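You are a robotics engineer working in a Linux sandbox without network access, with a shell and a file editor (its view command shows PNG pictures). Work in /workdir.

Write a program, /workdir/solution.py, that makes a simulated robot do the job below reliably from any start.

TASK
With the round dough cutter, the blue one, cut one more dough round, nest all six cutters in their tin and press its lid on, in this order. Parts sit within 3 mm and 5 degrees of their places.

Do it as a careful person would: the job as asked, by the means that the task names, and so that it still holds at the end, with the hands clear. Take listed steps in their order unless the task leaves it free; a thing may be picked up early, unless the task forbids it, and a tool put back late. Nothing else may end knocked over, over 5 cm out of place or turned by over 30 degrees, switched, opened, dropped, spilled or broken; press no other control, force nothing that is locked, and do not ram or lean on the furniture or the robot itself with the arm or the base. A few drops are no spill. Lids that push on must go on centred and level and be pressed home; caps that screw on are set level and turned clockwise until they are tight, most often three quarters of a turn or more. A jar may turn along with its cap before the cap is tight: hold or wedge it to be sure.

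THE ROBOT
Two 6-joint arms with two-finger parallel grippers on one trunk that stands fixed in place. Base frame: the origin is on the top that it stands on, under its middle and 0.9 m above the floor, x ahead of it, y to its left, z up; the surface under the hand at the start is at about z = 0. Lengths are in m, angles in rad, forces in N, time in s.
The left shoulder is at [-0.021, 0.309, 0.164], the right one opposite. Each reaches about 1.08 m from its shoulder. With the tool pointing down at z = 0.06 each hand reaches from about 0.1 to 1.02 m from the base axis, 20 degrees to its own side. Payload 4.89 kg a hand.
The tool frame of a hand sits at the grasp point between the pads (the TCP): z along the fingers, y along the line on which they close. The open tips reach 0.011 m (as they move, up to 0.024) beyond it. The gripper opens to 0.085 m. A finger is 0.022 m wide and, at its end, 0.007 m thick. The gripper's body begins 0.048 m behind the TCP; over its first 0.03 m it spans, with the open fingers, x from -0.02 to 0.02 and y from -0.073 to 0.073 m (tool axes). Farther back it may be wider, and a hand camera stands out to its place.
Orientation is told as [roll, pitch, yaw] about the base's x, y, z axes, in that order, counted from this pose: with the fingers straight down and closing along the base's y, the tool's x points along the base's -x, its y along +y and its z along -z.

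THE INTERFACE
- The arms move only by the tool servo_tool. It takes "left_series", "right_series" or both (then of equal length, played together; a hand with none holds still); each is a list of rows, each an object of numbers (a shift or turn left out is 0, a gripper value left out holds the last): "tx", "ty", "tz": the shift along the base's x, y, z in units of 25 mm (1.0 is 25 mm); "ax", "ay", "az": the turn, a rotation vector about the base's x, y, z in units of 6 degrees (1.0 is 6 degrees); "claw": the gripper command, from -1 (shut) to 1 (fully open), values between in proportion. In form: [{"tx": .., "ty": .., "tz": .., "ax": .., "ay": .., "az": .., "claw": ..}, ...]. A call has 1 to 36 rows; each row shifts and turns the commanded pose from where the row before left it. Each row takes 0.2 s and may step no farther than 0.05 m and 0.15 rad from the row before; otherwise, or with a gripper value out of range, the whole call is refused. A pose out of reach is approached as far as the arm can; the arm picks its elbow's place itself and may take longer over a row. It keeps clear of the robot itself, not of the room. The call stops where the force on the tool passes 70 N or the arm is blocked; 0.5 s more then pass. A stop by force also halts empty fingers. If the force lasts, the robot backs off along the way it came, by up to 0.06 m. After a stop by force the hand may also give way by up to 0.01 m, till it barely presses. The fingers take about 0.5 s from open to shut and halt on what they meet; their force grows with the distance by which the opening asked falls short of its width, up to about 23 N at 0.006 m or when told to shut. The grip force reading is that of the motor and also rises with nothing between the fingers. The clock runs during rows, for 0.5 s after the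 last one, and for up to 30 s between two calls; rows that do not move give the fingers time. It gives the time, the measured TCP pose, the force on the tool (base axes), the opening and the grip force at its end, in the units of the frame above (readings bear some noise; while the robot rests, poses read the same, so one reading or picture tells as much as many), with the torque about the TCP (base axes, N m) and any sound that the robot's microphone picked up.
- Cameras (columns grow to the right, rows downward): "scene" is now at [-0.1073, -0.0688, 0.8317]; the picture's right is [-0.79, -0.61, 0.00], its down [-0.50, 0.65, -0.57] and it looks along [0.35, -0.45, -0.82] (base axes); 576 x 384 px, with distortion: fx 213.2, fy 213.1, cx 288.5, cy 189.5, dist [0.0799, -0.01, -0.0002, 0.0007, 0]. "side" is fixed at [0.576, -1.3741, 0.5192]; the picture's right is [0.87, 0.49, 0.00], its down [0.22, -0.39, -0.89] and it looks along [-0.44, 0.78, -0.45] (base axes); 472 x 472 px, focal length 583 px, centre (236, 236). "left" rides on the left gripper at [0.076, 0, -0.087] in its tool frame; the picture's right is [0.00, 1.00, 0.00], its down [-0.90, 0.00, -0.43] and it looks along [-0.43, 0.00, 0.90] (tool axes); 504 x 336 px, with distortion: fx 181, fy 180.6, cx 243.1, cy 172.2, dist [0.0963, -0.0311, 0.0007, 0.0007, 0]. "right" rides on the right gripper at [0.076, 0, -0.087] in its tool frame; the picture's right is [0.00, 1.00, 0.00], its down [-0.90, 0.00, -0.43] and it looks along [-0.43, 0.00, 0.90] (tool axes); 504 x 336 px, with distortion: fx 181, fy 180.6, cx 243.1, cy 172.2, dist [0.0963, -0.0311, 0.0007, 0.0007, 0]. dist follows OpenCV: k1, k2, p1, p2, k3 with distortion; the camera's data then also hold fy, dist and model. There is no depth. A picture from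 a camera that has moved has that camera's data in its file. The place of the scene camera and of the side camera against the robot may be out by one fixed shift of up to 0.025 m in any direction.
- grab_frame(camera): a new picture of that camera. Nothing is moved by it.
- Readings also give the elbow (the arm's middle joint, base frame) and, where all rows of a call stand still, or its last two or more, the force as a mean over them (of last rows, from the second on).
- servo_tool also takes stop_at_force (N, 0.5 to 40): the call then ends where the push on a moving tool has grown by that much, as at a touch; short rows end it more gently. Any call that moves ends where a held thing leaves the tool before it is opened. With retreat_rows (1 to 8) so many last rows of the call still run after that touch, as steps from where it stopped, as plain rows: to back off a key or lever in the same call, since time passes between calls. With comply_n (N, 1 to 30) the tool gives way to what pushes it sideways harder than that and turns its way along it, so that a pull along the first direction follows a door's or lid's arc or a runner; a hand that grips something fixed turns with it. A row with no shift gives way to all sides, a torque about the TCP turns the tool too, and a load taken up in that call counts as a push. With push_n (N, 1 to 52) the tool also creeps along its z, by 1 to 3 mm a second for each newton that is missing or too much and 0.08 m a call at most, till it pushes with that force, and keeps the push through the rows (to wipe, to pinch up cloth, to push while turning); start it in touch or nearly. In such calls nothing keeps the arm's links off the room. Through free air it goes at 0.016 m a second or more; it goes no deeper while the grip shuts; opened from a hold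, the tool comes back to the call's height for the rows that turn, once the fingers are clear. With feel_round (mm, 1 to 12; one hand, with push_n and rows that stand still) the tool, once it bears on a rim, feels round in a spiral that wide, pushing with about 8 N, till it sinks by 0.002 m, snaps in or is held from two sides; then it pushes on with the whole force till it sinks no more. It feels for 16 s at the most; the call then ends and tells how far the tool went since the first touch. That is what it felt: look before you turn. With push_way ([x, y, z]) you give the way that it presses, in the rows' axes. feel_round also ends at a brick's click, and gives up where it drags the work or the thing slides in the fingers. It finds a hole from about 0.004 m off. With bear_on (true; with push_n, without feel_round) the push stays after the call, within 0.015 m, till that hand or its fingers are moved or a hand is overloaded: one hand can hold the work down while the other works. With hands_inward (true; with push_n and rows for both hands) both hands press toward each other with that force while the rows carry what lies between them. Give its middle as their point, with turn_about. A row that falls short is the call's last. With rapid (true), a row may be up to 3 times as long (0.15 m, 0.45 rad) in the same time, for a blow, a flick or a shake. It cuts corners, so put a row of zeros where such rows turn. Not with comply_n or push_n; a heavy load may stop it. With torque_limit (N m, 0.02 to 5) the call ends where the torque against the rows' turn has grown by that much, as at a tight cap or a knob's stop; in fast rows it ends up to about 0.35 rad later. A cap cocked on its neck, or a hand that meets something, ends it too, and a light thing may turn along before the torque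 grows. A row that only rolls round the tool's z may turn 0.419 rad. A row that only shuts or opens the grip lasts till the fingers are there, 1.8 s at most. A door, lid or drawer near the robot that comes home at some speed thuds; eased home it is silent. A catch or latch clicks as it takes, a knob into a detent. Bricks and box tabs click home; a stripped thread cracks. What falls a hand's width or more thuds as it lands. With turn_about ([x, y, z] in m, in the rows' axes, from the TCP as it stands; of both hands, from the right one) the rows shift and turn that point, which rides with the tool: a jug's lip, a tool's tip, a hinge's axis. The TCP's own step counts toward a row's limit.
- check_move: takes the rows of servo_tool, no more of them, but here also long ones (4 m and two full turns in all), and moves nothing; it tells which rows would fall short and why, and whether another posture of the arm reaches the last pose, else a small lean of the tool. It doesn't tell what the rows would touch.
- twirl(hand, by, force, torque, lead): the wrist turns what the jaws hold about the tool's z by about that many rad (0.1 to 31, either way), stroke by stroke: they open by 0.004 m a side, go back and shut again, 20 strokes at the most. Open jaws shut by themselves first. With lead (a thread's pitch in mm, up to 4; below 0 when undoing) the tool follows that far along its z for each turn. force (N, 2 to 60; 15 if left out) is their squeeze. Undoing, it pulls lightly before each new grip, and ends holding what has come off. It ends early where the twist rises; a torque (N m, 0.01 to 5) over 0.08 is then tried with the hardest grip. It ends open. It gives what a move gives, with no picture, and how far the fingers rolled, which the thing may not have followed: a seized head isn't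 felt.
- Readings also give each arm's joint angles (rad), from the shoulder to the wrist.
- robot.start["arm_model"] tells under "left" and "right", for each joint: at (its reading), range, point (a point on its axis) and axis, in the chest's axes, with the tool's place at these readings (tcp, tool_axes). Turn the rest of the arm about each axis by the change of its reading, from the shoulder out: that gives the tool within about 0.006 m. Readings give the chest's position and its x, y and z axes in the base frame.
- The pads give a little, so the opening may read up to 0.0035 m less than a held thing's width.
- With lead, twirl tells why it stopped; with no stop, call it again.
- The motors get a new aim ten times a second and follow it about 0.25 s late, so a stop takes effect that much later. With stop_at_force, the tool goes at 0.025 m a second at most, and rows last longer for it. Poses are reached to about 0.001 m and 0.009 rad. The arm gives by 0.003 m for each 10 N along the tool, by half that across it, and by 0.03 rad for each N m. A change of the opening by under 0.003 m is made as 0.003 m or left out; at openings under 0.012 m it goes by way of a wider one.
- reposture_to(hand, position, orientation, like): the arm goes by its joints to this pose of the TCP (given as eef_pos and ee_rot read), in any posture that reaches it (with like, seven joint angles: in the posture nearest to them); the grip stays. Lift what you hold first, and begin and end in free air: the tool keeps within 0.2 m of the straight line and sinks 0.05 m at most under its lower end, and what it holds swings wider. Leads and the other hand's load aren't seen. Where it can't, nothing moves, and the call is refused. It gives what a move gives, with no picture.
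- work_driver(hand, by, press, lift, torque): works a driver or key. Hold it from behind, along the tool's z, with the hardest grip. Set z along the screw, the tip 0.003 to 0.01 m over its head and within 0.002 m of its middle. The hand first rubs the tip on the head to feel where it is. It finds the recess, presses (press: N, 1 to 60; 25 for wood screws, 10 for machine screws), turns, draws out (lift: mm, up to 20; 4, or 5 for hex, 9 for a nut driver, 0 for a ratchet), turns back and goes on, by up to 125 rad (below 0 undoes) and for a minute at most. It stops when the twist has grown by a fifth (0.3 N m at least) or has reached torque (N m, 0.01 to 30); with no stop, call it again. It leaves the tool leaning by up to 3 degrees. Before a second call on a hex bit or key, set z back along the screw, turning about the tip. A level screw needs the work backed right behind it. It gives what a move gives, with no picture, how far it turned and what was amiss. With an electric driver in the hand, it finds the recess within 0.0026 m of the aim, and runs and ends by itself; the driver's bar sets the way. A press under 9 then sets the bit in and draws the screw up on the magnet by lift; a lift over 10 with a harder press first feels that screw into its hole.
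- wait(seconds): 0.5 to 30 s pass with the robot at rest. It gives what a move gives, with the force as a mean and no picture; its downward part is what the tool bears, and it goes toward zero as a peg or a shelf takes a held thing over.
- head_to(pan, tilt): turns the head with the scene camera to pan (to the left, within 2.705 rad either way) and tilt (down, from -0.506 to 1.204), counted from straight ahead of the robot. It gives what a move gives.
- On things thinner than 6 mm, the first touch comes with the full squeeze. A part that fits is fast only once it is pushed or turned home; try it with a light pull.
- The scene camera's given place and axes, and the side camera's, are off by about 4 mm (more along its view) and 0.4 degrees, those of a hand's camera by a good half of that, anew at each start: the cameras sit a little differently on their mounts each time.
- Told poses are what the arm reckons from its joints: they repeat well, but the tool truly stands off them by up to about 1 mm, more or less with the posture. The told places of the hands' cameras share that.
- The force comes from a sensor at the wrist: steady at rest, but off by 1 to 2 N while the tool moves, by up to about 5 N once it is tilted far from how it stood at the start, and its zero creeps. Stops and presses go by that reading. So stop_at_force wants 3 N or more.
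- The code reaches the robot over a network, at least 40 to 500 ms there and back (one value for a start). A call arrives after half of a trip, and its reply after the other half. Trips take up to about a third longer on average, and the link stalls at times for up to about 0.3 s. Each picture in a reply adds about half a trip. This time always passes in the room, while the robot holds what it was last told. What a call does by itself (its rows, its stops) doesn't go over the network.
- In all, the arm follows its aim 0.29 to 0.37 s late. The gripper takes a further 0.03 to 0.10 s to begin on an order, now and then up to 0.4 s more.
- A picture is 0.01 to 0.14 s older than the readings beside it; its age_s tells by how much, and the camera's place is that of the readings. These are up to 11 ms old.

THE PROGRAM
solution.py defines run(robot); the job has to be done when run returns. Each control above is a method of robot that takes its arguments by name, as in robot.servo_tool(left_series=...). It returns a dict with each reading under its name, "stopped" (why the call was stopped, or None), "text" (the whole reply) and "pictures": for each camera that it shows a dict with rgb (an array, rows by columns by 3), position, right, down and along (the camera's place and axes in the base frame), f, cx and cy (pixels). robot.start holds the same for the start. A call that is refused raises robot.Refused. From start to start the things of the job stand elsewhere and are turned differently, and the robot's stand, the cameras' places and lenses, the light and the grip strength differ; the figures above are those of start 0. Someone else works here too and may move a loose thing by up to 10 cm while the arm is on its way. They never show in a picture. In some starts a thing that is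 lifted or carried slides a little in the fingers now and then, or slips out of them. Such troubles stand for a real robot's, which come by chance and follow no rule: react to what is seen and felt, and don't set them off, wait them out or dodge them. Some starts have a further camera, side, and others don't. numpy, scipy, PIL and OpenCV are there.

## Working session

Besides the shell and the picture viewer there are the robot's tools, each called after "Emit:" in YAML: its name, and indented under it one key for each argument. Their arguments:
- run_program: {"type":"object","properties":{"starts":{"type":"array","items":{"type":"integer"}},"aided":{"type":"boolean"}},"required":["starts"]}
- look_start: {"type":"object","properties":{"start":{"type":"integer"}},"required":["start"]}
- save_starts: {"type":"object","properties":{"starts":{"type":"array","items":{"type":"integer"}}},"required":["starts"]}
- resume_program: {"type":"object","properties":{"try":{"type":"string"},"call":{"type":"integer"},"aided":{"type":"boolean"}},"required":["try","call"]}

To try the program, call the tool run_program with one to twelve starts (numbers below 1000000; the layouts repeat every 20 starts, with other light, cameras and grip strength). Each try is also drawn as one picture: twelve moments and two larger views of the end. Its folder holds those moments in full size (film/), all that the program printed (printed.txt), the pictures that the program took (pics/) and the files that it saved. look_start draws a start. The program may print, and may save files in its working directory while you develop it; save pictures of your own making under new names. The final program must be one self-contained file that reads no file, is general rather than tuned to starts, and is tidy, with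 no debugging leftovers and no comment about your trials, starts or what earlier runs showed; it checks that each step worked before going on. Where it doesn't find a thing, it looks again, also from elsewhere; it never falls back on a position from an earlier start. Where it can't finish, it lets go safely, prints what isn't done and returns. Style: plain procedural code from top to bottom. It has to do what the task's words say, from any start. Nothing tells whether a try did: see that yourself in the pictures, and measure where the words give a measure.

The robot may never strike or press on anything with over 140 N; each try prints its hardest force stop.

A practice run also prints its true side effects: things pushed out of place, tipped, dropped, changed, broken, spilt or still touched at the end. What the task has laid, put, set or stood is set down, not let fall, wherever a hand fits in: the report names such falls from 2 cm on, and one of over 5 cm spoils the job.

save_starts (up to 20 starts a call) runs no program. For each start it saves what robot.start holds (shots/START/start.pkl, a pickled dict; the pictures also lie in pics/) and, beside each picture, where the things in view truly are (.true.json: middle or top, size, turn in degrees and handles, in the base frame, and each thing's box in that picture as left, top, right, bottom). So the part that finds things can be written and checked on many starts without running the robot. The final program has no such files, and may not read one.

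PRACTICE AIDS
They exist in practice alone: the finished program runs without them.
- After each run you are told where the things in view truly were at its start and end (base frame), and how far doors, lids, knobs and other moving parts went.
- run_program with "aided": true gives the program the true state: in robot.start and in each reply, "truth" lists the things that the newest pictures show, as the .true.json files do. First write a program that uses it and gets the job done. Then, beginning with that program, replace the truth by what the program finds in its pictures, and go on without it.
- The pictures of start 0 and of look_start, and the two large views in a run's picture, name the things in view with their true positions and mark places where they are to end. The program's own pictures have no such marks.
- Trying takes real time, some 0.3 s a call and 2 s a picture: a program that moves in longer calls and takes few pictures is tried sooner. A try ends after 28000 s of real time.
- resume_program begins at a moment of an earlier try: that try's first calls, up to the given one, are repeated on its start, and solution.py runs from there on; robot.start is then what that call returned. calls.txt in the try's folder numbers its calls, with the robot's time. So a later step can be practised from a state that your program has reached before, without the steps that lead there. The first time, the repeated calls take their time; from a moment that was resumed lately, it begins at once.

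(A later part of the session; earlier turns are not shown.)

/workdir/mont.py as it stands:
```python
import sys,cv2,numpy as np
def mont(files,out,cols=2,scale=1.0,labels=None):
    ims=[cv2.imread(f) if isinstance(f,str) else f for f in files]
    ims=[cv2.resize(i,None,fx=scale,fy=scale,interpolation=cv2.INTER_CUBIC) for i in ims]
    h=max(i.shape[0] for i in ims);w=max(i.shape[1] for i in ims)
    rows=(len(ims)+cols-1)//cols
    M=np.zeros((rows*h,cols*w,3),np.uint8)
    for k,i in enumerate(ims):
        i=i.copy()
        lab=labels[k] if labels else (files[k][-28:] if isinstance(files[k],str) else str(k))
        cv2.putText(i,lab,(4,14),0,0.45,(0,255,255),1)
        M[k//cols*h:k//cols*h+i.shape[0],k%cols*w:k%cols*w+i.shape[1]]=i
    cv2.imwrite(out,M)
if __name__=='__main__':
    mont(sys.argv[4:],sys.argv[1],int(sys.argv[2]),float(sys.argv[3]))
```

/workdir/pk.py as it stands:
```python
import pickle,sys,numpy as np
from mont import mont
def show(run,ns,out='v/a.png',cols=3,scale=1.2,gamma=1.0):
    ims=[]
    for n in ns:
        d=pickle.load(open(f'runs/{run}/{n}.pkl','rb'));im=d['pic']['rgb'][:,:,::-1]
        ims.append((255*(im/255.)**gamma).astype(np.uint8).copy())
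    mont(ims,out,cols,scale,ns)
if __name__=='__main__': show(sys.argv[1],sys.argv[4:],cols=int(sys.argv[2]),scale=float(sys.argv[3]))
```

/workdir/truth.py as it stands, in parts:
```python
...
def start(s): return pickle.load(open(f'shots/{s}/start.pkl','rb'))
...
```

```bash
cd /workdir; cut -c1-260 runs/013_start4/printed.txt
```

```text
 t 2.5 cmd [0.26, -0.8, 0.25] p [0.2594, -0.8007, 0.2496] r [0.005, 0.262, -1.044] F [1.3, -0.1, 0.0] w 0.0851 g 0.0 
 t 4.5 cmd [0.2078, -0.7145, 0.075] p [0.2078, -0.7139, 0.0747] r [-0.002, 0.265, -1.101] F [1.7, -0.4, -0.1] w 0.0851 g 0.0 
 t 6.7 cmd [-0.0447, -0.7434, 0.075] p [-0.0443, -0.7437, 0.0743] r [0.0, 0.265, -1.882] F [1.3, -1.0, -0.5] w 0.0851 g 0.2 
 t 10.3 cmd [-0.0455, -0.7459, 0.0743] p [-0.0461, -0.7463, 0.0744] r [0.0, 0.0, 2.828] F [0.5, -0.4, 0.2] w 0.0203 g 0.1 
 t 11.2 cmd [-0.0455, -0.7459, 0.0493] p [-0.0463, -0.7465, 0.0494] r [0.0, 0.0, 2.829] F [0.2, -0.1, 0.1] w 0.0203 g 0.1 
grip t 12.5 cmd [-0.0455, -0.7459, 0.0493] p [-0.0463, -0.7465, 0.0494] r [0.002, 0.0, 2.829] F [0.3, -0.1, 0.2] w 0.0035 g 22.1 
 t 13.6 cmd [-0.0455, -0.7459, 0.0983] p [-0.046, -0.7463, 0.0989] r [0.002, 0.0, 2.829] F [0.0, -0.1, -0.5] w 0.0035 g 21.3 
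 t 15.9 cmd [0.209, -0.7168, 0.0983] p [0.2086, -0.7171, 0.0982] r [-0.004, 0.001, -2.674] F [0.3, -0.3, -0.5] w 0.0035 g 21.7 
   held {'name': 'giant dough cutter', 'centre': [0.185, -0.671, 0.066], 'size': [0.111, 0.111, 0.034], 'yaw': -139.0, 'tilt': 0, 'foot_top_z': [0.049, 0.083]}
 t 16.9 cmd [0.209, -0.7168, 0.0688] p [0.2087, -0.7172, 0.0693] r [-0.003, 0.0, -2.676] F [0.4, 0.1, 0.3] w 0.0035 g 21.9 
   held {'name': 'giant dough cutter', 'centre': [0.185, -0.672, 0.037], 'size': [0.111, 0.111, 0.034], 'yaw': -139.0, 'tilt': 0, 'foot_top_z': [0.02, 0.054]}
grip t 18.3 cmd [0.209, -0.7168, 0.0688] p [0.2087, -0.7172, 0.0692] r [-0.003, 0.001, -2.676] F [0.3, -0.2, 0.7] w 0.0147 g 0.1 
 t 19.2 cmd [0.209, -0.7168, 0.0793] p [0.2087, -0.7172, 0.0795] r [-0.002, 0.0, -2.676] F [0.6, -0.3, -0.2] w 0.0147 g 0.0 
 t 22.5 cmd [0.2078, -0.7145, 0.075] p [0.2073, -0.7148, 0.0758] r [-0.003, 0.258, -1.107] F [1.2, -0.8, 0.1] w 0.0851 g 0.0 
RESULT giant [ 0.    -0.003 -0.001] 0 [ 0.185 -0.669  0.022]
 t 24.3 cmd [0.1747, -0.8643, 0.075] p [0.1739, -0.8643, 0.0748] r [0.003, 0.264, -1.316] F [1.7, -0.4, -0.6] w 0.0851 g 0.1 
 t 27.9 cmd [0.1734, -0.8591, 0.0743] p [0.1725, -0.8587, 0.0758] r [-0.004, 0.007, -2.889] F [0.7, -0.1, 0.0] w 0.0195 g 0.1 
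 t 28.8 cmd [0.1734, -0.8591, 0.0493] p [0.1724, -0.8594, 0.0506] r [-0.004, 0.007, -2.885] F [0.7, 0.1, -0.1] w 0.0195 g 0.0 
grip t 29.9 cmd [0.1734, -0.8591, 0.0493] p [0.1725, -0.8592, 0.0504] r [0.002, -0.002, -2.885] F [0.4, 0.3, 0.1] w 0.0035 g 21.7 
 t 31.0 cmd [0.1734, -0.8591, 0.0983] p [0.1727, -0.8587, 0.0993] r [0.0, -0.002, -2.885] F [0.3, -0.2, -0.1] w 0.0035 g 21.7 
 t 32.8 cmd [0.2054, -0.7097, 0.0983] p [0.2049, -0.7091, 0.0991] r [-0.004, 0.0, -2.677] F [0.0, -0.2, -0.1] w 0.0035 g 22.1 
   held {'name': 'wide dough cutter', 'centre': [0.185, -0.671, 0.066], 'size': [0.095, 0.095, 0.034], 'yaw': -76.0, 'tilt': 0, 'foot_top_z': [0.049, 0.084]}
 t 34.0 cmd [0.2054, -0.7097, 0.0608] p [0.2049, -0.7093, 0.062] r [-0.004, 0.0, -2.679] F [0.1, 0.3, 0.8] w 0.0035 g 22.0 
   held {'name': 'wide dough cutter', 'centre': [0.185, -0.671, 0.029], 'size': [0.095, 0.095, 0.034], 'yaw': -76.0, 'tilt': 0, 'foot_top_z': [0.012, 0.047]}
grip t 35.3 cmd [0.2054, -0.7097, 0.0608] p [0.2049, -0.7093, 0.0624] r [-0.004, 0.0, -2.679] F [0.0, 0.0, 1.6] w 0.0147 g 0.1 
 t 36.2 cmd [0.2054, -0.7097, 0.0793] p [0.205, -0.7088, 0.0802] r [-0.004, 0.0, -2.679] F [0.6, 0.1, -0.1] w 0.0147 g 0.0 
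 t 39.6 cmd [0.2078, -0.7145, 0.075] p [0.2071, -0.7148, 0.077] r [-0.004, 0.264, -1.103] F [1.7, -0.6, -0.3] w 0.0851 g 0.1 
RESULT wide [ 0.    -0.002 -0.001] 0 [ 0.186 -0.672  0.022]
 t 41.8 cmd [0.2967, -0.921, 0.075] p [0.2965, -0.9207, 0.0763] r [-0.005, 0.268, -1.129] F [1.6, -0.7, 0.0] w 0.0851 g 0.1 
 t 43.2 cmd [0.275, -0.875, 0.0652] p [0.2749, -0.8745, 0.0666] r [-0.004, -0.002, -1.129] F [0.2, -0.1, 0.2] w 0.0851 g 0.2 
 t 44.1 cmd [0.275, -0.875, 0.0402] p [0.2747, -0.8751, 0.042] r [-0.003, 0.002, -1.129] F [0.6, -0.3, 0.3] w 0.0851 g 0.0 
grip t 45.8 cmd [0.275, -0.875, 0.0402] p [0.2747, -0.8751, 0.0421] r [-0.003, 0.0, -1.129] F [0.7, 0.0, 0.6] w 0.0739 g 25.7 
 t 46.9 cmd [0.275, -0.875, 0.0892] p [0.2746, -0.8747, 0.0908] r [-0.003, 0.002, -1.129] F [0.4, -0.5, -0.5] w 0.0739 g 25.8 
 t 49.1 cmd [0.186, -0.672, 0.0892] p [0.1859, -0.6724, 0.09] r [-0.005, 0.004, -1.112] F [1.0, -0.5, -0.1] w 0.0739 g 25.4 
   held {'name': 'large dough cutter', 'centre': [0.185, -0.673, 0.065], 'size': [0.079, 0.079, 0.034], 'yaw': -32.0, 'tilt': 0, 'foot_top_z': [0.048, 0.083]}
 t 50.3 cmd [0.186, -0.672, 0.0517] p [0.1853, -0.6718, 0.0535] r [-0.003, 0.004, -1.112] F [0.5, -0.2, 0.7] w 0.0739 g 25.8 
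   held {'name': 'large dough cutter', 'centre': [0.185, -0.672, 0.029], 'size': [0.079, 0.079, 0.034], 'yaw': -32.0, 'tilt': 0, 'foot_top_z': [0.012, 0.046]}
grip t 51.7 cmd [0.186, -0.672, 0.0517] p [0.1853, -0.6718, 0.0535] r [-0.003, 0.004, -1.103] F [0.2, -0.4, 0.2] w 0.0851 g 0.1 
 t 52.6 cmd [0.186, -0.672, 0.0702] p [0.1862, -0.6724, 0.0719] r [-0.003, 0.004, -1.103] F [0.5, -0.3, -0.4] w 0.0851 g 0.0 
 t 53.9 cmd [0.2088, -0.7175, 0.075] p [0.209, -0.7177, 0.0759] r [-0.002, 0.267, -1.103] F [1.3, 0.0, -0.7] w 0.0851 g 0.0 
RESULT large [-0.001  0.    -0.001] 0 [ 0.186 -0.672  0.022]
 t 57.9 cmd [0.2449, -0.1521, 0.075] p [0.2436, -0.1522, 0.0767] r [-0.009, 0.262, 0.969] F [-0.2, 0.1, 0.7] w 0.0851 g 0.0 
 t 59.3 cmd [0.216, -0.194, 0.07] p [0.2158, -0.1942, 0.0711] r [0.0, 0.0, 0.969] F [0.5, -0.1, 0.4] w 0.0752 g 0.0 
 t 60.2 cmd [0.216, -0.194, 0.045] p [0.2156, -0.1943, 0.0463] r [-0.002, 0.005, 0.969] F [0.4, -0.5, -0.1] w 0.0752 g 0.1 
grip t 62.3 cmd [0.216, -0.194, 0.045] p [0.2155, -0.1944, 0.0463] r [-0.002, 0.003, 0.969] F [0.3, -0.1, -0.1] w 0.056 g 25.5 
 t 63.4 cmd [0.216, -0.194, 0.094] p [0.2153, -0.1945, 0.0953] r [0.0, 0.003, 0.969] F [0.1, 0.0, -1.0] w 0.056 g 25.7 
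 t 67.5 cmd [0.1853, -0.6724, 0.0958] p [0.1853, -0.6724, 0.0958] r [0.0, 0.0, -1.108] F [0.6, -0.1, 0.3] w 0.0 g 21.3 stopped in row 16 (right hand): the held thing left the tool; the commanded pose is now the measured one
      >> stopped in row 16 (right hand): the held thing left the tool; the commanded pose is now the measured one
   held {'name': 'round dough cutter', 'centre': [0.185, -0.672, 0.037], 'size': [0.061, 0.061, 0.034], 'yaw': -34.0, 'tilt': 44, 'foot_top_z': [-0.005, 0.078]}
 t 68.7 cmd [0.186, -0.672, 0.0565] p [0.1868, -0.6713, 0.0565] r [-0.004, 0.002, -1.107] F [0.6, -0.1, 0.2] w 0.0 g 20.8 
   held {'name': 'round dough cutter', 'centre': [0.188, -0.67, 0.021], 'size': [0.061, 0.061, 0.034], 'yaw': -25.0, 'tilt': 0, 'foot_top_z': [0.004, 0.038]}
grip t 71.0 cmd [0.186, -0.672, 0.0565] p [0.1865, -0.6716, 0.0564] r [-0.004, 0.0, -1.107] F [0.7, -0.5, 0.1] w 0.0685 g 0.0 
 t 71.8 cmd [0.186, -0.672, 0.075] p [0.1866, -0.6715, 0.0751] r [-0.004, 0.0, -1.107] F [0.5, -0.4, -0.5] w 0.0685 g 0.1 
 t 73.2 cmd [0.2088, -0.7175, 0.075] p [0.2096, -0.7179, 0.0746] r [-0.002, 0.265, -1.106] F [1.6, -0.6, -0.1] w 0.0851 g 0.0 
RESULT round [ 0.002 -0.003 -0.001] 0 [ 0.186 -0.672  0.022]
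 t 75.0 cmd [0.3287, -0.813, 0.075] p [0.3293, -0.8124, 0.0741] r [0.0, 0.269, -0.97] F [1.3, -0.4, -0.2] w 0.0851 g 0.0 
 t 76.4 cmd [0.3, -0.771, 0.0724] p [0.3005, -0.7708, 0.0721] r [0.0, -0.002, -0.97] F [0.4, -0.6, -0.1] w 0.0611 g 0.1 
 t 77.3 cmd [0.3, -0.771, 0.0474] p [0.3002, -0.7704, 0.0473] r [0.0, 0.0, -0.97] F [0.4, -0.2, 0.1] w 0.0611 g 0.1 
grip t 79.1 cmd [0.3, -0.771, 0.0474] p [0.3002, -0.7704, 0.0474] r [0.0, 0.0, -0.97] F [0.6, -0.3, 0.3] w 0.0419 g 25.4 
 t 80.2 cmd [0.3, -0.771, 0.0964] p [0.3, -0.7706, 0.0965] r [0.0, 0.0, -0.97] F [0.6, -0.1, -0.6] w 0.0419 g 25.0 
 t 82.0 cmd [0.186, -0.672, 0.0964] p [0.1863, -0.6717, 0.0956] r [-0.002, 0.005, -1.106] F [1.0, -0.5, -0.1] w 0.0419 g 25.3 
   held {'name': 'small dough cutter', 'centre': [0.186, -0.672, 0.066], 'size': [0.047, 0.047, 0.034], 'yaw': -59.0, 'tilt': 0, 'foot_top_z': [0.049, 0.083]}
 t 83.2 cmd [0.186, -0.672, 0.0589] p [0.1864, -0.6713, 0.0604] r [0.0, -0.002, -1.105] F [0.0, 1.5, 7.6] w 0.0419 g 25.8 
   held {'name': 'small dough cutter', 'centre': [0.185, -0.67, 0.031], 'size': [0.047, 0.047, 0.034], 'yaw': -58.0, 'tilt': 12, 'foot_top_z': [0.009, 0.052]}
grip t 85.0 cmd [0.186, -0.672, 0.0589] p [0.1864, -0.6713, 0.0604] r [0.0, 0.0, -1.107] F [0.4, -0.2, 0.3] w 0.0544 g 0.0 
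 t 85.9 cmd [0.186, -0.672, 0.0774] p [0.1865, -0.6713, 0.077] r [0.0, -0.002, -1.107] F [0.6, -0.2, -0.5] w 0.0544 g 0.1 
 t 87.2 cmd [0.2088, -0.7175, 0.075] p [0.2093, -0.7172, 0.0743] r [-0.007, 0.262, -1.107] F [1.2, -0.1, 0.0] w 0.0851 g 0.1 
RESULT small [-0.002  0.004 -0.001] 0 [ 0.186 -0.672  0.022]
 t 89.0 cmd [0.3712, -0.7267, 0.075] p [0.3715, -0.7262, 0.0744] r [-0.004, 0.263, -0.775] F [1.0, -0.7, -0.1] w 0.0851 g 0.1 
 t 90.4 cmd [0.335, -0.691, 0.0739] p [0.3355, -0.6911, 0.0738] r [-0.004, 0.002, -0.777] F [0.7, -0.2, 0.3] w 0.0472 g 0.1 
 t 91.3 cmd [0.335, -0.691, 0.0489] p [0.3352, -0.6911, 0.0482] r [-0.002, 0.002, -0.777] F [0.7, -0.4, -0.2] w 0.0472 g 0.0 
grip t 92.4 cmd [0.335, -0.691, 0.0489] p [0.3353, -0.6911, 0.0482] r [-0.002, 0.002, -0.777] F [0.5, -0.5, 0.2] w 0.028 g 25.8 
 t 93.7 cmd [0.335, -0.691, 0.0979] p [0.3353, -0.6908, 0.0975] r [-0.002, 0.002, -0.775] F [0.6, -0.1, -0.4] w 0.028 g 26.3 
 t 95.5 cmd [0.186, -0.672, 0.0979] p [0.1865, -0.6721, 0.0971] r [0.002, 0.002, -1.109] F [0.8, 0.0, 0.2] w 0.028 g 25.3 
   held {'name': 'tiny dough cutter', 'centre': [0.186, -0.672, 0.066], 'size': [0.033, 0.033, 0.034], 'yaw': 122.0, 'tilt': 0, 'foot_top_z': [0.049, 0.083]}
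 t 96.7 cmd [0.186, -0.672, 0.0604] p [0.186, -0.6721, 0.0617] r [0.0, 0.002, -1.109] F [0.1, 1.8, 6.6] w 0.028 g 25.8 
   held {'name': 'tiny dough cutter', 'centre': [0.186, -0.674, 0.032], 'size': [0.033, 0.033, 0.034], 'yaw': 122.0, 'tilt': 11, 'foot_top_z': [0.012, 0.052]}
grip t 98.5 cmd [0.186, -0.672, 0.0604] p [0.186, -0.6721, 0.0618] r [0.002, 0.002, -1.109] F [0.4, -0.4, -0.1] w 0.0403 g 0.0 
 t 99.4 cmd [0.186, -0.672, 0.0789] p [0.1861, -0.6724, 0.0782] r [0.0, 0.0, -1.109] F [0.8, -0.1, -0.2] w 0.0403 g 0.1 
 t 100.7 cmd [0.2088, -0.7175, 0.075] p [0.209, -0.7176, 0.0739] r [-0.005, 0.262, -1.109] F [1.1, -0.2, -0.3] w 0.0851 g 0.1 
RESULT tiny [ 0.002 -0.004 -0.001] 0 [ 0.186 -0.672  0.022]
 t 104.4 cmd [0.0062, -0.9927, 0.075] p [0.0064, -0.9929, 0.0755] r [-0.007, 0.262, -1.665] F [1.9, -1.0, -0.6] w 0.0851 g 0.0 
 t 105.8 cmd [0.011, -0.942, 0.0792] p [0.0115, -0.9418, 0.0801] r [-0.002, -0.002, -1.665] F [0.1, -0.3, 0.3] w 0.0504 g 0.0 
 t 107.8 cmd [0.011, -0.942, 0.0412] p [0.012, -0.9418, 0.0407] r [-0.003, 0.0, -1.665] F [0.6, 0.2, 0.1] w 0.0504 g 0.1 
grip t 108.9 cmd [0.011, -0.942, 0.0412] p [0.0112, -0.9424, 0.0408] r [-0.003, 0.0, -1.665] F [0.8, 0.1, -0.2] w 0.0275 g 26.2 
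 t 110.0 cmd [0.011, -0.942, 0.0902] p [0.0119, -0.9415, 0.0897] r [-0.003, 0.0, -1.665] F [0.5, -0.1, -1.3] w 0.0275 g 25.6 
 t 112.7 cmd [0.186, -0.672, 0.0902] p [0.1866, -0.6718, 0.0895] r [-0.002, 0.002, -1.108] F [0.3, -0.3, -0.2] w 0.0275 g 25.2 
{'name': 'cutter tin lid', 'centre': [0.186, -0.673, 0.069], 'size': [0.131, 0.131, 0.038], 'yaw': 112.0, 'tilt': 0, 'foot_top_z': [0.049, 0.088]}
 t 113.7 cmd [0.186, -0.672, 0.0862] p [0.1864, -0.672, 0.0854] r [0.0, 0.0, -1.108] F [0.6, -0.4, -0.4] w 0.0275 g 26.1 
 t 114.6 cmd [0.186, -0.672, 0.0842] p [0.1863, -0.6723, 0.0841] r [0.0, 0.0, -1.108] F [0.0, -0.4, -0.7] w 0.0275 g 26.2 
 t 115.5 cmd [0.186, -0.672, 0.0822] p [0.1865, -0.6719, 0.0818] r [0.0, 0.0, -1.108] F [0.0, -0.2, -0.4] w 0.0275 g 26.0 
 t 116.4 cmd [0.186, -0.672, 0.0802] p [0.1865, -0.6721, 0.0794] r [0.0, 0.0, -1.108] F [0.5, -0.1, -0.1] w 0.0275 g 25.6 
 t 117.3 cmd [0.186, -0.672, 0.0782] p [0.1865, -0.6722, 0.0775] r [0.0, 0.0, -1.108] F [0.3, 0.1, -0.1] w 0.0275 g 25.9 
 t 118.2 cmd [0.186, -0.672, 0.0762] p [0.1866, -0.672, 0.0757] r [-0.002, 0.0, -1.108] F [0.2, -0.2, 0.4] w 0.0275 g 25.7 
 t 119.1 cmd [0.186, -0.672, 0.0742] p [0.1866, -0.6723, 0.0755] r [-0.002, 0.0, -1.108] F [0.3, 0.8, 5.8] w 0.0275 g 25.1 
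 t 120.0 cmd [0.186, -0.672, 0.0722] p [0.1865, -0.6725, 0.0754] r [-0.002, 0.0, -1.108] F [0.0, 2.9, 11.9] w 0.0275 g 25.5 
 t 120.9 cmd [0.186, -0.672, 0.0702] p [0.1863, -0.6727, 0.0754] r [-0.002, 0.0, -1.108] F [0.1, 4.0, 15.0] w 0.0275 g 26.2 
 t 121.8 cmd [0.186, -0.672, 0.0682] p [0.1863, -0.673, 0.0752] r [-0.002, 0.0, -1.108] F [0.2, 5.4, 20.6] w 0.0275 g 25.8 
 t 122.7 cmd [0.186, -0.672, 0.0662] p [0.1862, -0.6728, 0.0741] r [-0.004, -0.005, -1.108] F [-0.2, 2.2, 22.1] w 0.0275 g 25.9 
{'name': 'cutter tin lid', 'centre': [0.186, -0.673, 0.054], 'size': [0.131, 0.131, 0.038], 'yaw': 112.0, 'tilt': 0, 'foot_top_z': [0.035, 0.073]}
grip t 124.9 cmd [0.186, -0.672, 0.0662] p [0.1863, -0.6726, 0.0744] r [-0.004, -0.005, -1.108] F [0.1, -0.3, 0.2] w 0.0499 g 0.1 
      >> heard: snap
 t 126.0 cmd [0.186, -0.672, 0.1242] p [0.1865, -0.672, 0.1238] r [0.0, 0.0, -1.108] F [0.7, -0.4, -0.3] w 0.0499 g 0.1 
 t 127.4 cmd [0.2088, -0.7175, 0.11] p [0.2091, -0.7175, 0.1097] r [-0.005, 0.263, -1.108] F [1.5, -0.1, -0.3] w 0.0851 g 0.0 
{'name': 'cutter tin lid', 'centre': [0.186, -0.673, 0.054], 'size': [0.131, 0.131, 0.038], 'yaw': 112.0, 'tilt': 0, 'foot_top_z': [0.035, 0.073]} {'name': 'cutter tin', 'centre': [0.186, -0.673, 0.022], 'size': [0.123, 0.123, 0.043], 'yaw': -90.0, 'tilt': 0, 
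```

```bash
cd /workdir; python3 pk.py 013_start4 4 0.9 tin giant_v0 giant_h1 giant_p wide_h1 wide_p large_h1 large_p round_h0 round_h1 round_p tiny_h1 tiny_p lid_v0 lid_h1 lid_p
```

```text
(no output)
```

View /workdir/v/a.png

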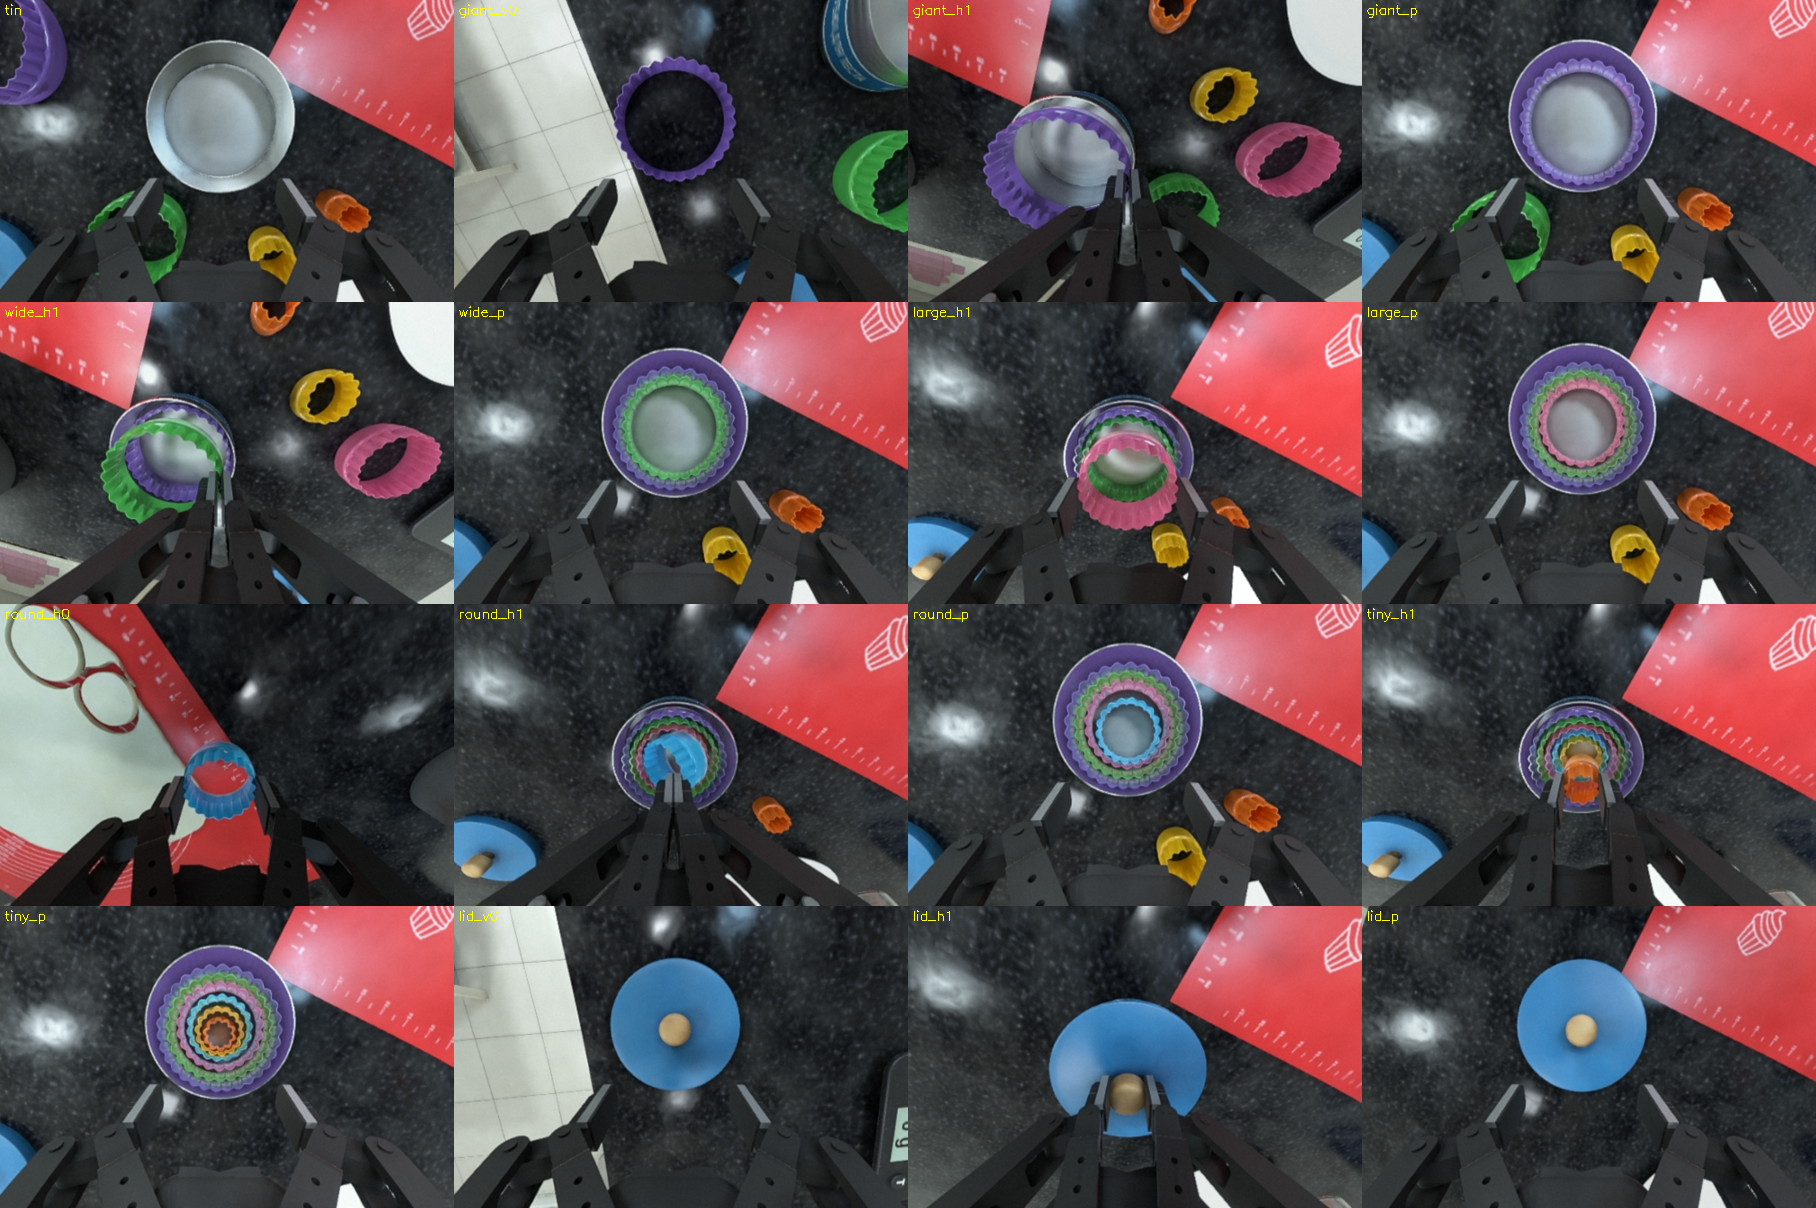

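```bash
cd /workdir; python3 - <<'E'
import pickle,cv2,numpy as np
from mont import mont
ims=[];ns=['tin','giant_v0','giant_p','wide_p','round_p','tiny_p']
for n in ns:
    d=pickle.load(open(f'runs/013_start4/{n}.pkl','rb'));ims.append(d['pic']['rgb'][35:225,150:340,::-1].copy())
mont(ims,'v/a.png',3,3.2,ns)
E
```

```text
(no output)
```

View /workdir/v/a.png

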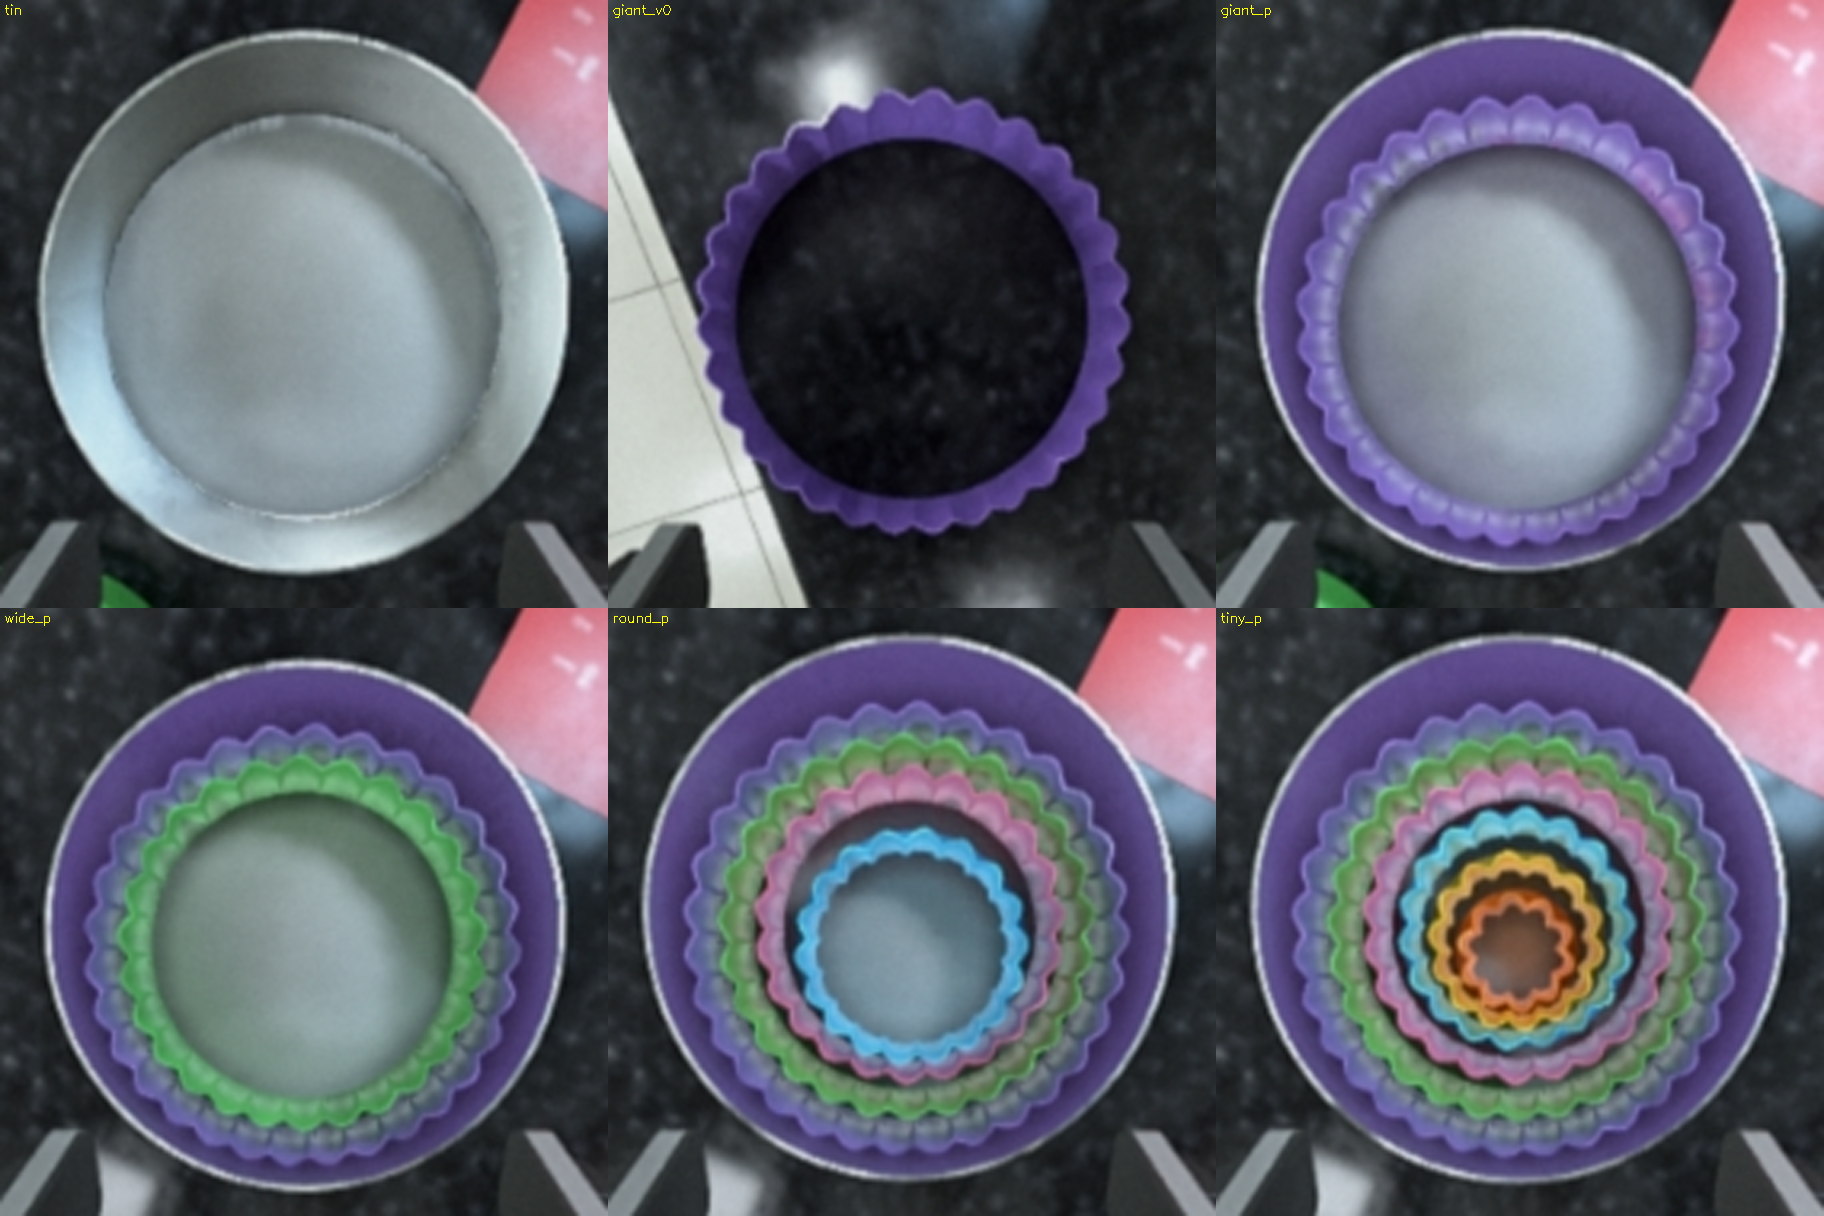

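```bash
cd /workdir; cat > lib2.py <<'E'
import math, pickle, time
import numpy as np, cv2
from scipy.spatial.transform import Rotation as Rot
class S: pass
st=S()
d=math.radians
B=np.array([0.06,-0.42])
DIA=dict(giant=.111,wide=.095,tiny=.033,small=.047,round=.061,large=.079)
def init(robot): st.robot=robot; st.last=robot.start; st.verbose=True
def pose(h): return np.array(st.last[h+'_eef_pos']), Rot.from_euler('xyz',st.last[h+'_ee_rot'])
def brief(h,r,tag=''):
    if st.verbose or r['stopped']: print(tag,'t',r['clock'],'p',r[h+'_eef_pos'],'r',r[h+'_ee_rot'],'F',r[h+'_force'],'w',r[h+'_width'],r['stopped'] or '')
    for l in r['text'].split('\n'):
        if l.startswith(('heard','stops so')): print('      >>',l)
def servo(h,rows,tag='',**kw):
    rows=[{k:float(v) for k,v in r.items()} for r in rows]
    for i in range(0,len(rows),36):
        st.last=st.robot.servo_tool(**{h+'_series':rows[i:i+36]},**kw);brief(h,st.last,tag)
        if st.last['stopped']: break
    return st.last
def row(t,w,claw=None):
    t=np.array(t)/0.025;w=np.array(w)/d(6)
    r=dict(tx=t[0],ty=t[1],tz=t[2],ax=w[0],ay=w[1],az=w[2])
    if claw is not None: r['claw']=claw
    return r
def move(h,p,rot=None,claw=None,step=0.03,exact=False,tag='',**kw):
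    for k in range(3):
        p0,r0=pose(h);t=np.array(p)-p0;w=np.zeros(3) if rot is None else (rot*r0.inv()).as_rotvec()
        if k and np.linalg.norm(t)<0.0006: break
        n=max(1,math.ceil(np.linalg.norm(t)/step),math.ceil(np.linalg.norm(w)/0.13))
        r=servo(h,[row(t/n,w/n,claw)]*n,tag+' e%.1f'%(1e3*np.linalg.norm(t)) if k else tag,**kw)
        if r['stopped'] or not exact: break
    return st.last
def snap(cam,name):
    r=st.robot.grab_frame(camera=cam)
    pickle.dump(dict(pic=r['pictures'][cam],truth=r.get('truth'),last={k:v for k,v in st.last.items() if k not in('pictures',)}),open(f'{name}.pkl','wb'))
    return r
def find(T,name):
    for t in T:
        if t['name']==name: return t
def claw(w): return float(np.clip(w/0.085*2-1,-1,1))
def grip(h,w,n=1,tag='grip'): return servo(h,[dict(claw=claw(w))]*n,tag)
def R_(yaw,lean=0): return Rot.from_euler('z',yaw)*Rot.from_euler('y',lean)
def azim(p): return math.atan2(p[1]-B[1],p[0]-B[0])
def rad(p): return math.hypot(p[0]-B[0],p[1]-B[1])
def reach(w): return 0.0575*math.sqrt(1-((w/2-0.0057)/0.0575)**2)-0.033
def leanfor(*ps): return d(max(0,(0.25-min(rad(p) for p in ps))*250))
def tcp(tip,R,w): return np.array(tip)+R.apply([0,0,reach(w)])
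def tipmove(tip,R,w,**kw): return move('right',tcp(tip,R,w),rot=R,**kw)
def arc(p,R,claw=None,step=0.04):
    p0,r0=pose('right');a0,a1=azim(p0),azim(p);n=max(1,math.ceil(np.linalg.norm(np.array(p)-p0)*1.1/step),math.ceil((R*r0.inv()).magnitude()/0.13))
    rows=[];q0=p0;w=(R*r0.inv()).as_rotvec()/n
    for i in range(1,n+1):
        f=i/n;a=a0+f*(a1-a0);r=rad(p0)+f*(rad(p)-rad(p0));q=np.array([B[0]+r*math.cos(a),B[1]+r*math.sin(a),p0[2]+f*(p[2]-p0[2])])
        rows.append(row(q-q0,w,claw));q0=q
    return servo('right',rows)
def view(c,name,z=0.075,yaw=None):
    R=R_(azim(c) if yaw is None else yaw,d(15));o=R.apply([-0.076,0,0.087])
    arc((c[0]-o[0],c[1]-o[1],z),R,claw=1)
    return snap('right',name)['truth']
E
cat lib2.py > solution.py; cat >> solution.py <<'E'
TIP=dict(giant=.022,wide=.021,tiny=.010,small=.010,round=.020,large=.022)
def run(robot):
    init(robot);st.verbose=False
    K={t['name']:np.array(t['centre']) for t in robot.start['truth']}
    def upd(T):
        for t in T: K[t['name']]=np.array(t['centre'])
    arc((0.26,-0.8,0.25),R_(d(-60),d(15)));upd(snap('right','s0')['truth'])
    upd(view(K['cutter tin'],'tin'))
    for n,D in DIA.items():
        N=n+' dough cutter'
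        if K[N][2]>0.02 or rad(K[N])<0.19: continue
        for k in range(3):
            c=K[N];upd(view(c,f'{n}_v{k}'))
            if np.linalg.norm(K[N]-c)<0.005: break
            print('MOVED',n,K[N]-c)
        c=K[N];t=K['cutter tin'];h=TIP[n]
        if D>0.09:
            s=D/2-0.0043;rel=d(-90);lean=0;wo=0.02;wg=0.003
        else:
            s=0;rel=0;lean=leanfor(c,t);wo=min(0.085,D+0.014);wg=D-(0.005 if h>0.017 else 0.001)
        def at(c,z):
            y=azim(c)+rel
            return np.array([c[0]-s*math.sin(y),c[1]+s*math.cos(y),z]),R_(y,lean)
        def held(tag):
            T=snap('right',f'{n}_{tag}')['truth'];upd(T);p,R=pose('right')
            print('  ',n,tag,'rel',(R_(azim(K[N])+rel).inv().apply(K[N]-p+R.apply([0,0,reach(wg)]))*1e3).round(1),'tilt',find(T,N)['tilt'],'w',st.last['right_width'],'F',st.last['right_force'])
        p,R=at(c,0.05);tipmove(p,R,wg,claw=claw(wo),exact=True)
        p,R=at(c,h);tipmove(p,R,wg)
        grip('right',0)
        p,R=at(c,h+0.049);tipmove(p,R,wg)
        held('h0')
        if st.last['right_width']<0.001: print('LOST',n,find(snap('right',f'{n}_lost')['truth'],N));break
        p,R=at(t,h+0.049);arc(tcp(p,R,wg),R)
        held('h1')
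        if st.last['right_width']<0.001: print('LOST',n,find(snap('right',f'{n}_lost')['truth'],N));break
        t=K['cutter tin']
        p,R=at(t,h+0.049);tipmove(p,R,wg,exact=True)
        z=dict(giant=0.0445,wide=0.0395,large=0.0395+0.011*math.sin(lean)).get(n,h+0.0045)
        p,R=at(t,z);tipmove(p,R,wg)
        held('h2')
        grip('right',min(0.085,wg+(0.01 if s else 0.005)),2)
        p,R=at(t,0.055);tipmove(p,R,wg)
        T=view(t,f'{n}_p');upd(T)
        print('RESULT',n,{m:((K[m+' dough cutter']-K['cutter tin'])[:2]*1e3).round().tolist() for m in DIA if np.linalg.norm(K[m+' dough cutter']-K['cutter tin'])<0.05},find(T,N)['tilt'],K['cutter tin'])
    N='cutter tin lid'
    for k in range(3):
        c=K[N];upd(view(c,f'lid_v{k}'))
        if np.linalg.norm(K[N]-c)<0.005: break
    c=K[N];t=K['cutter tin'];lean=leanfor(c,t)
    R=R_(azim(c),lean);tipmove([c[0],c[1],0.055],R,0.024,claw=claw(0.05),exact=True)
    tipmove([c[0],c[1],0.017],R,0.024);grip('right',0,1)
    tipmove([c[0],c[1],0.017+0.049],R,0.024);snap('right','lid_h0')
    R=R_(azim(t),lean);arc(tcp([t[0],t[1],0.066],R,0.024),R);tipmove([t[0],t[1],0.066],R,0.024,exact=True)
    T=snap('right','lid_h1')['truth'];print(find(T,N))
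    st.verbose=True
    tipmove([t[0],t[1],0.040],R,0.024,stop_at_force=8)
    for f in (15,25,35,45):
        servo('right',[row([0,0,0],[0,0,0])]*8,push_n=f)
    T=snap('right','lid_h2')['truth'];print(find(T,N))
    grip('right',0.05,2)
    tipmove([t[0],t[1],0.1],R,0.024)
    T=view(t,'lid_p',z=0.11);print(find(T,N),find(T,'cutter tin'))
E
```

```text
(no output)
```

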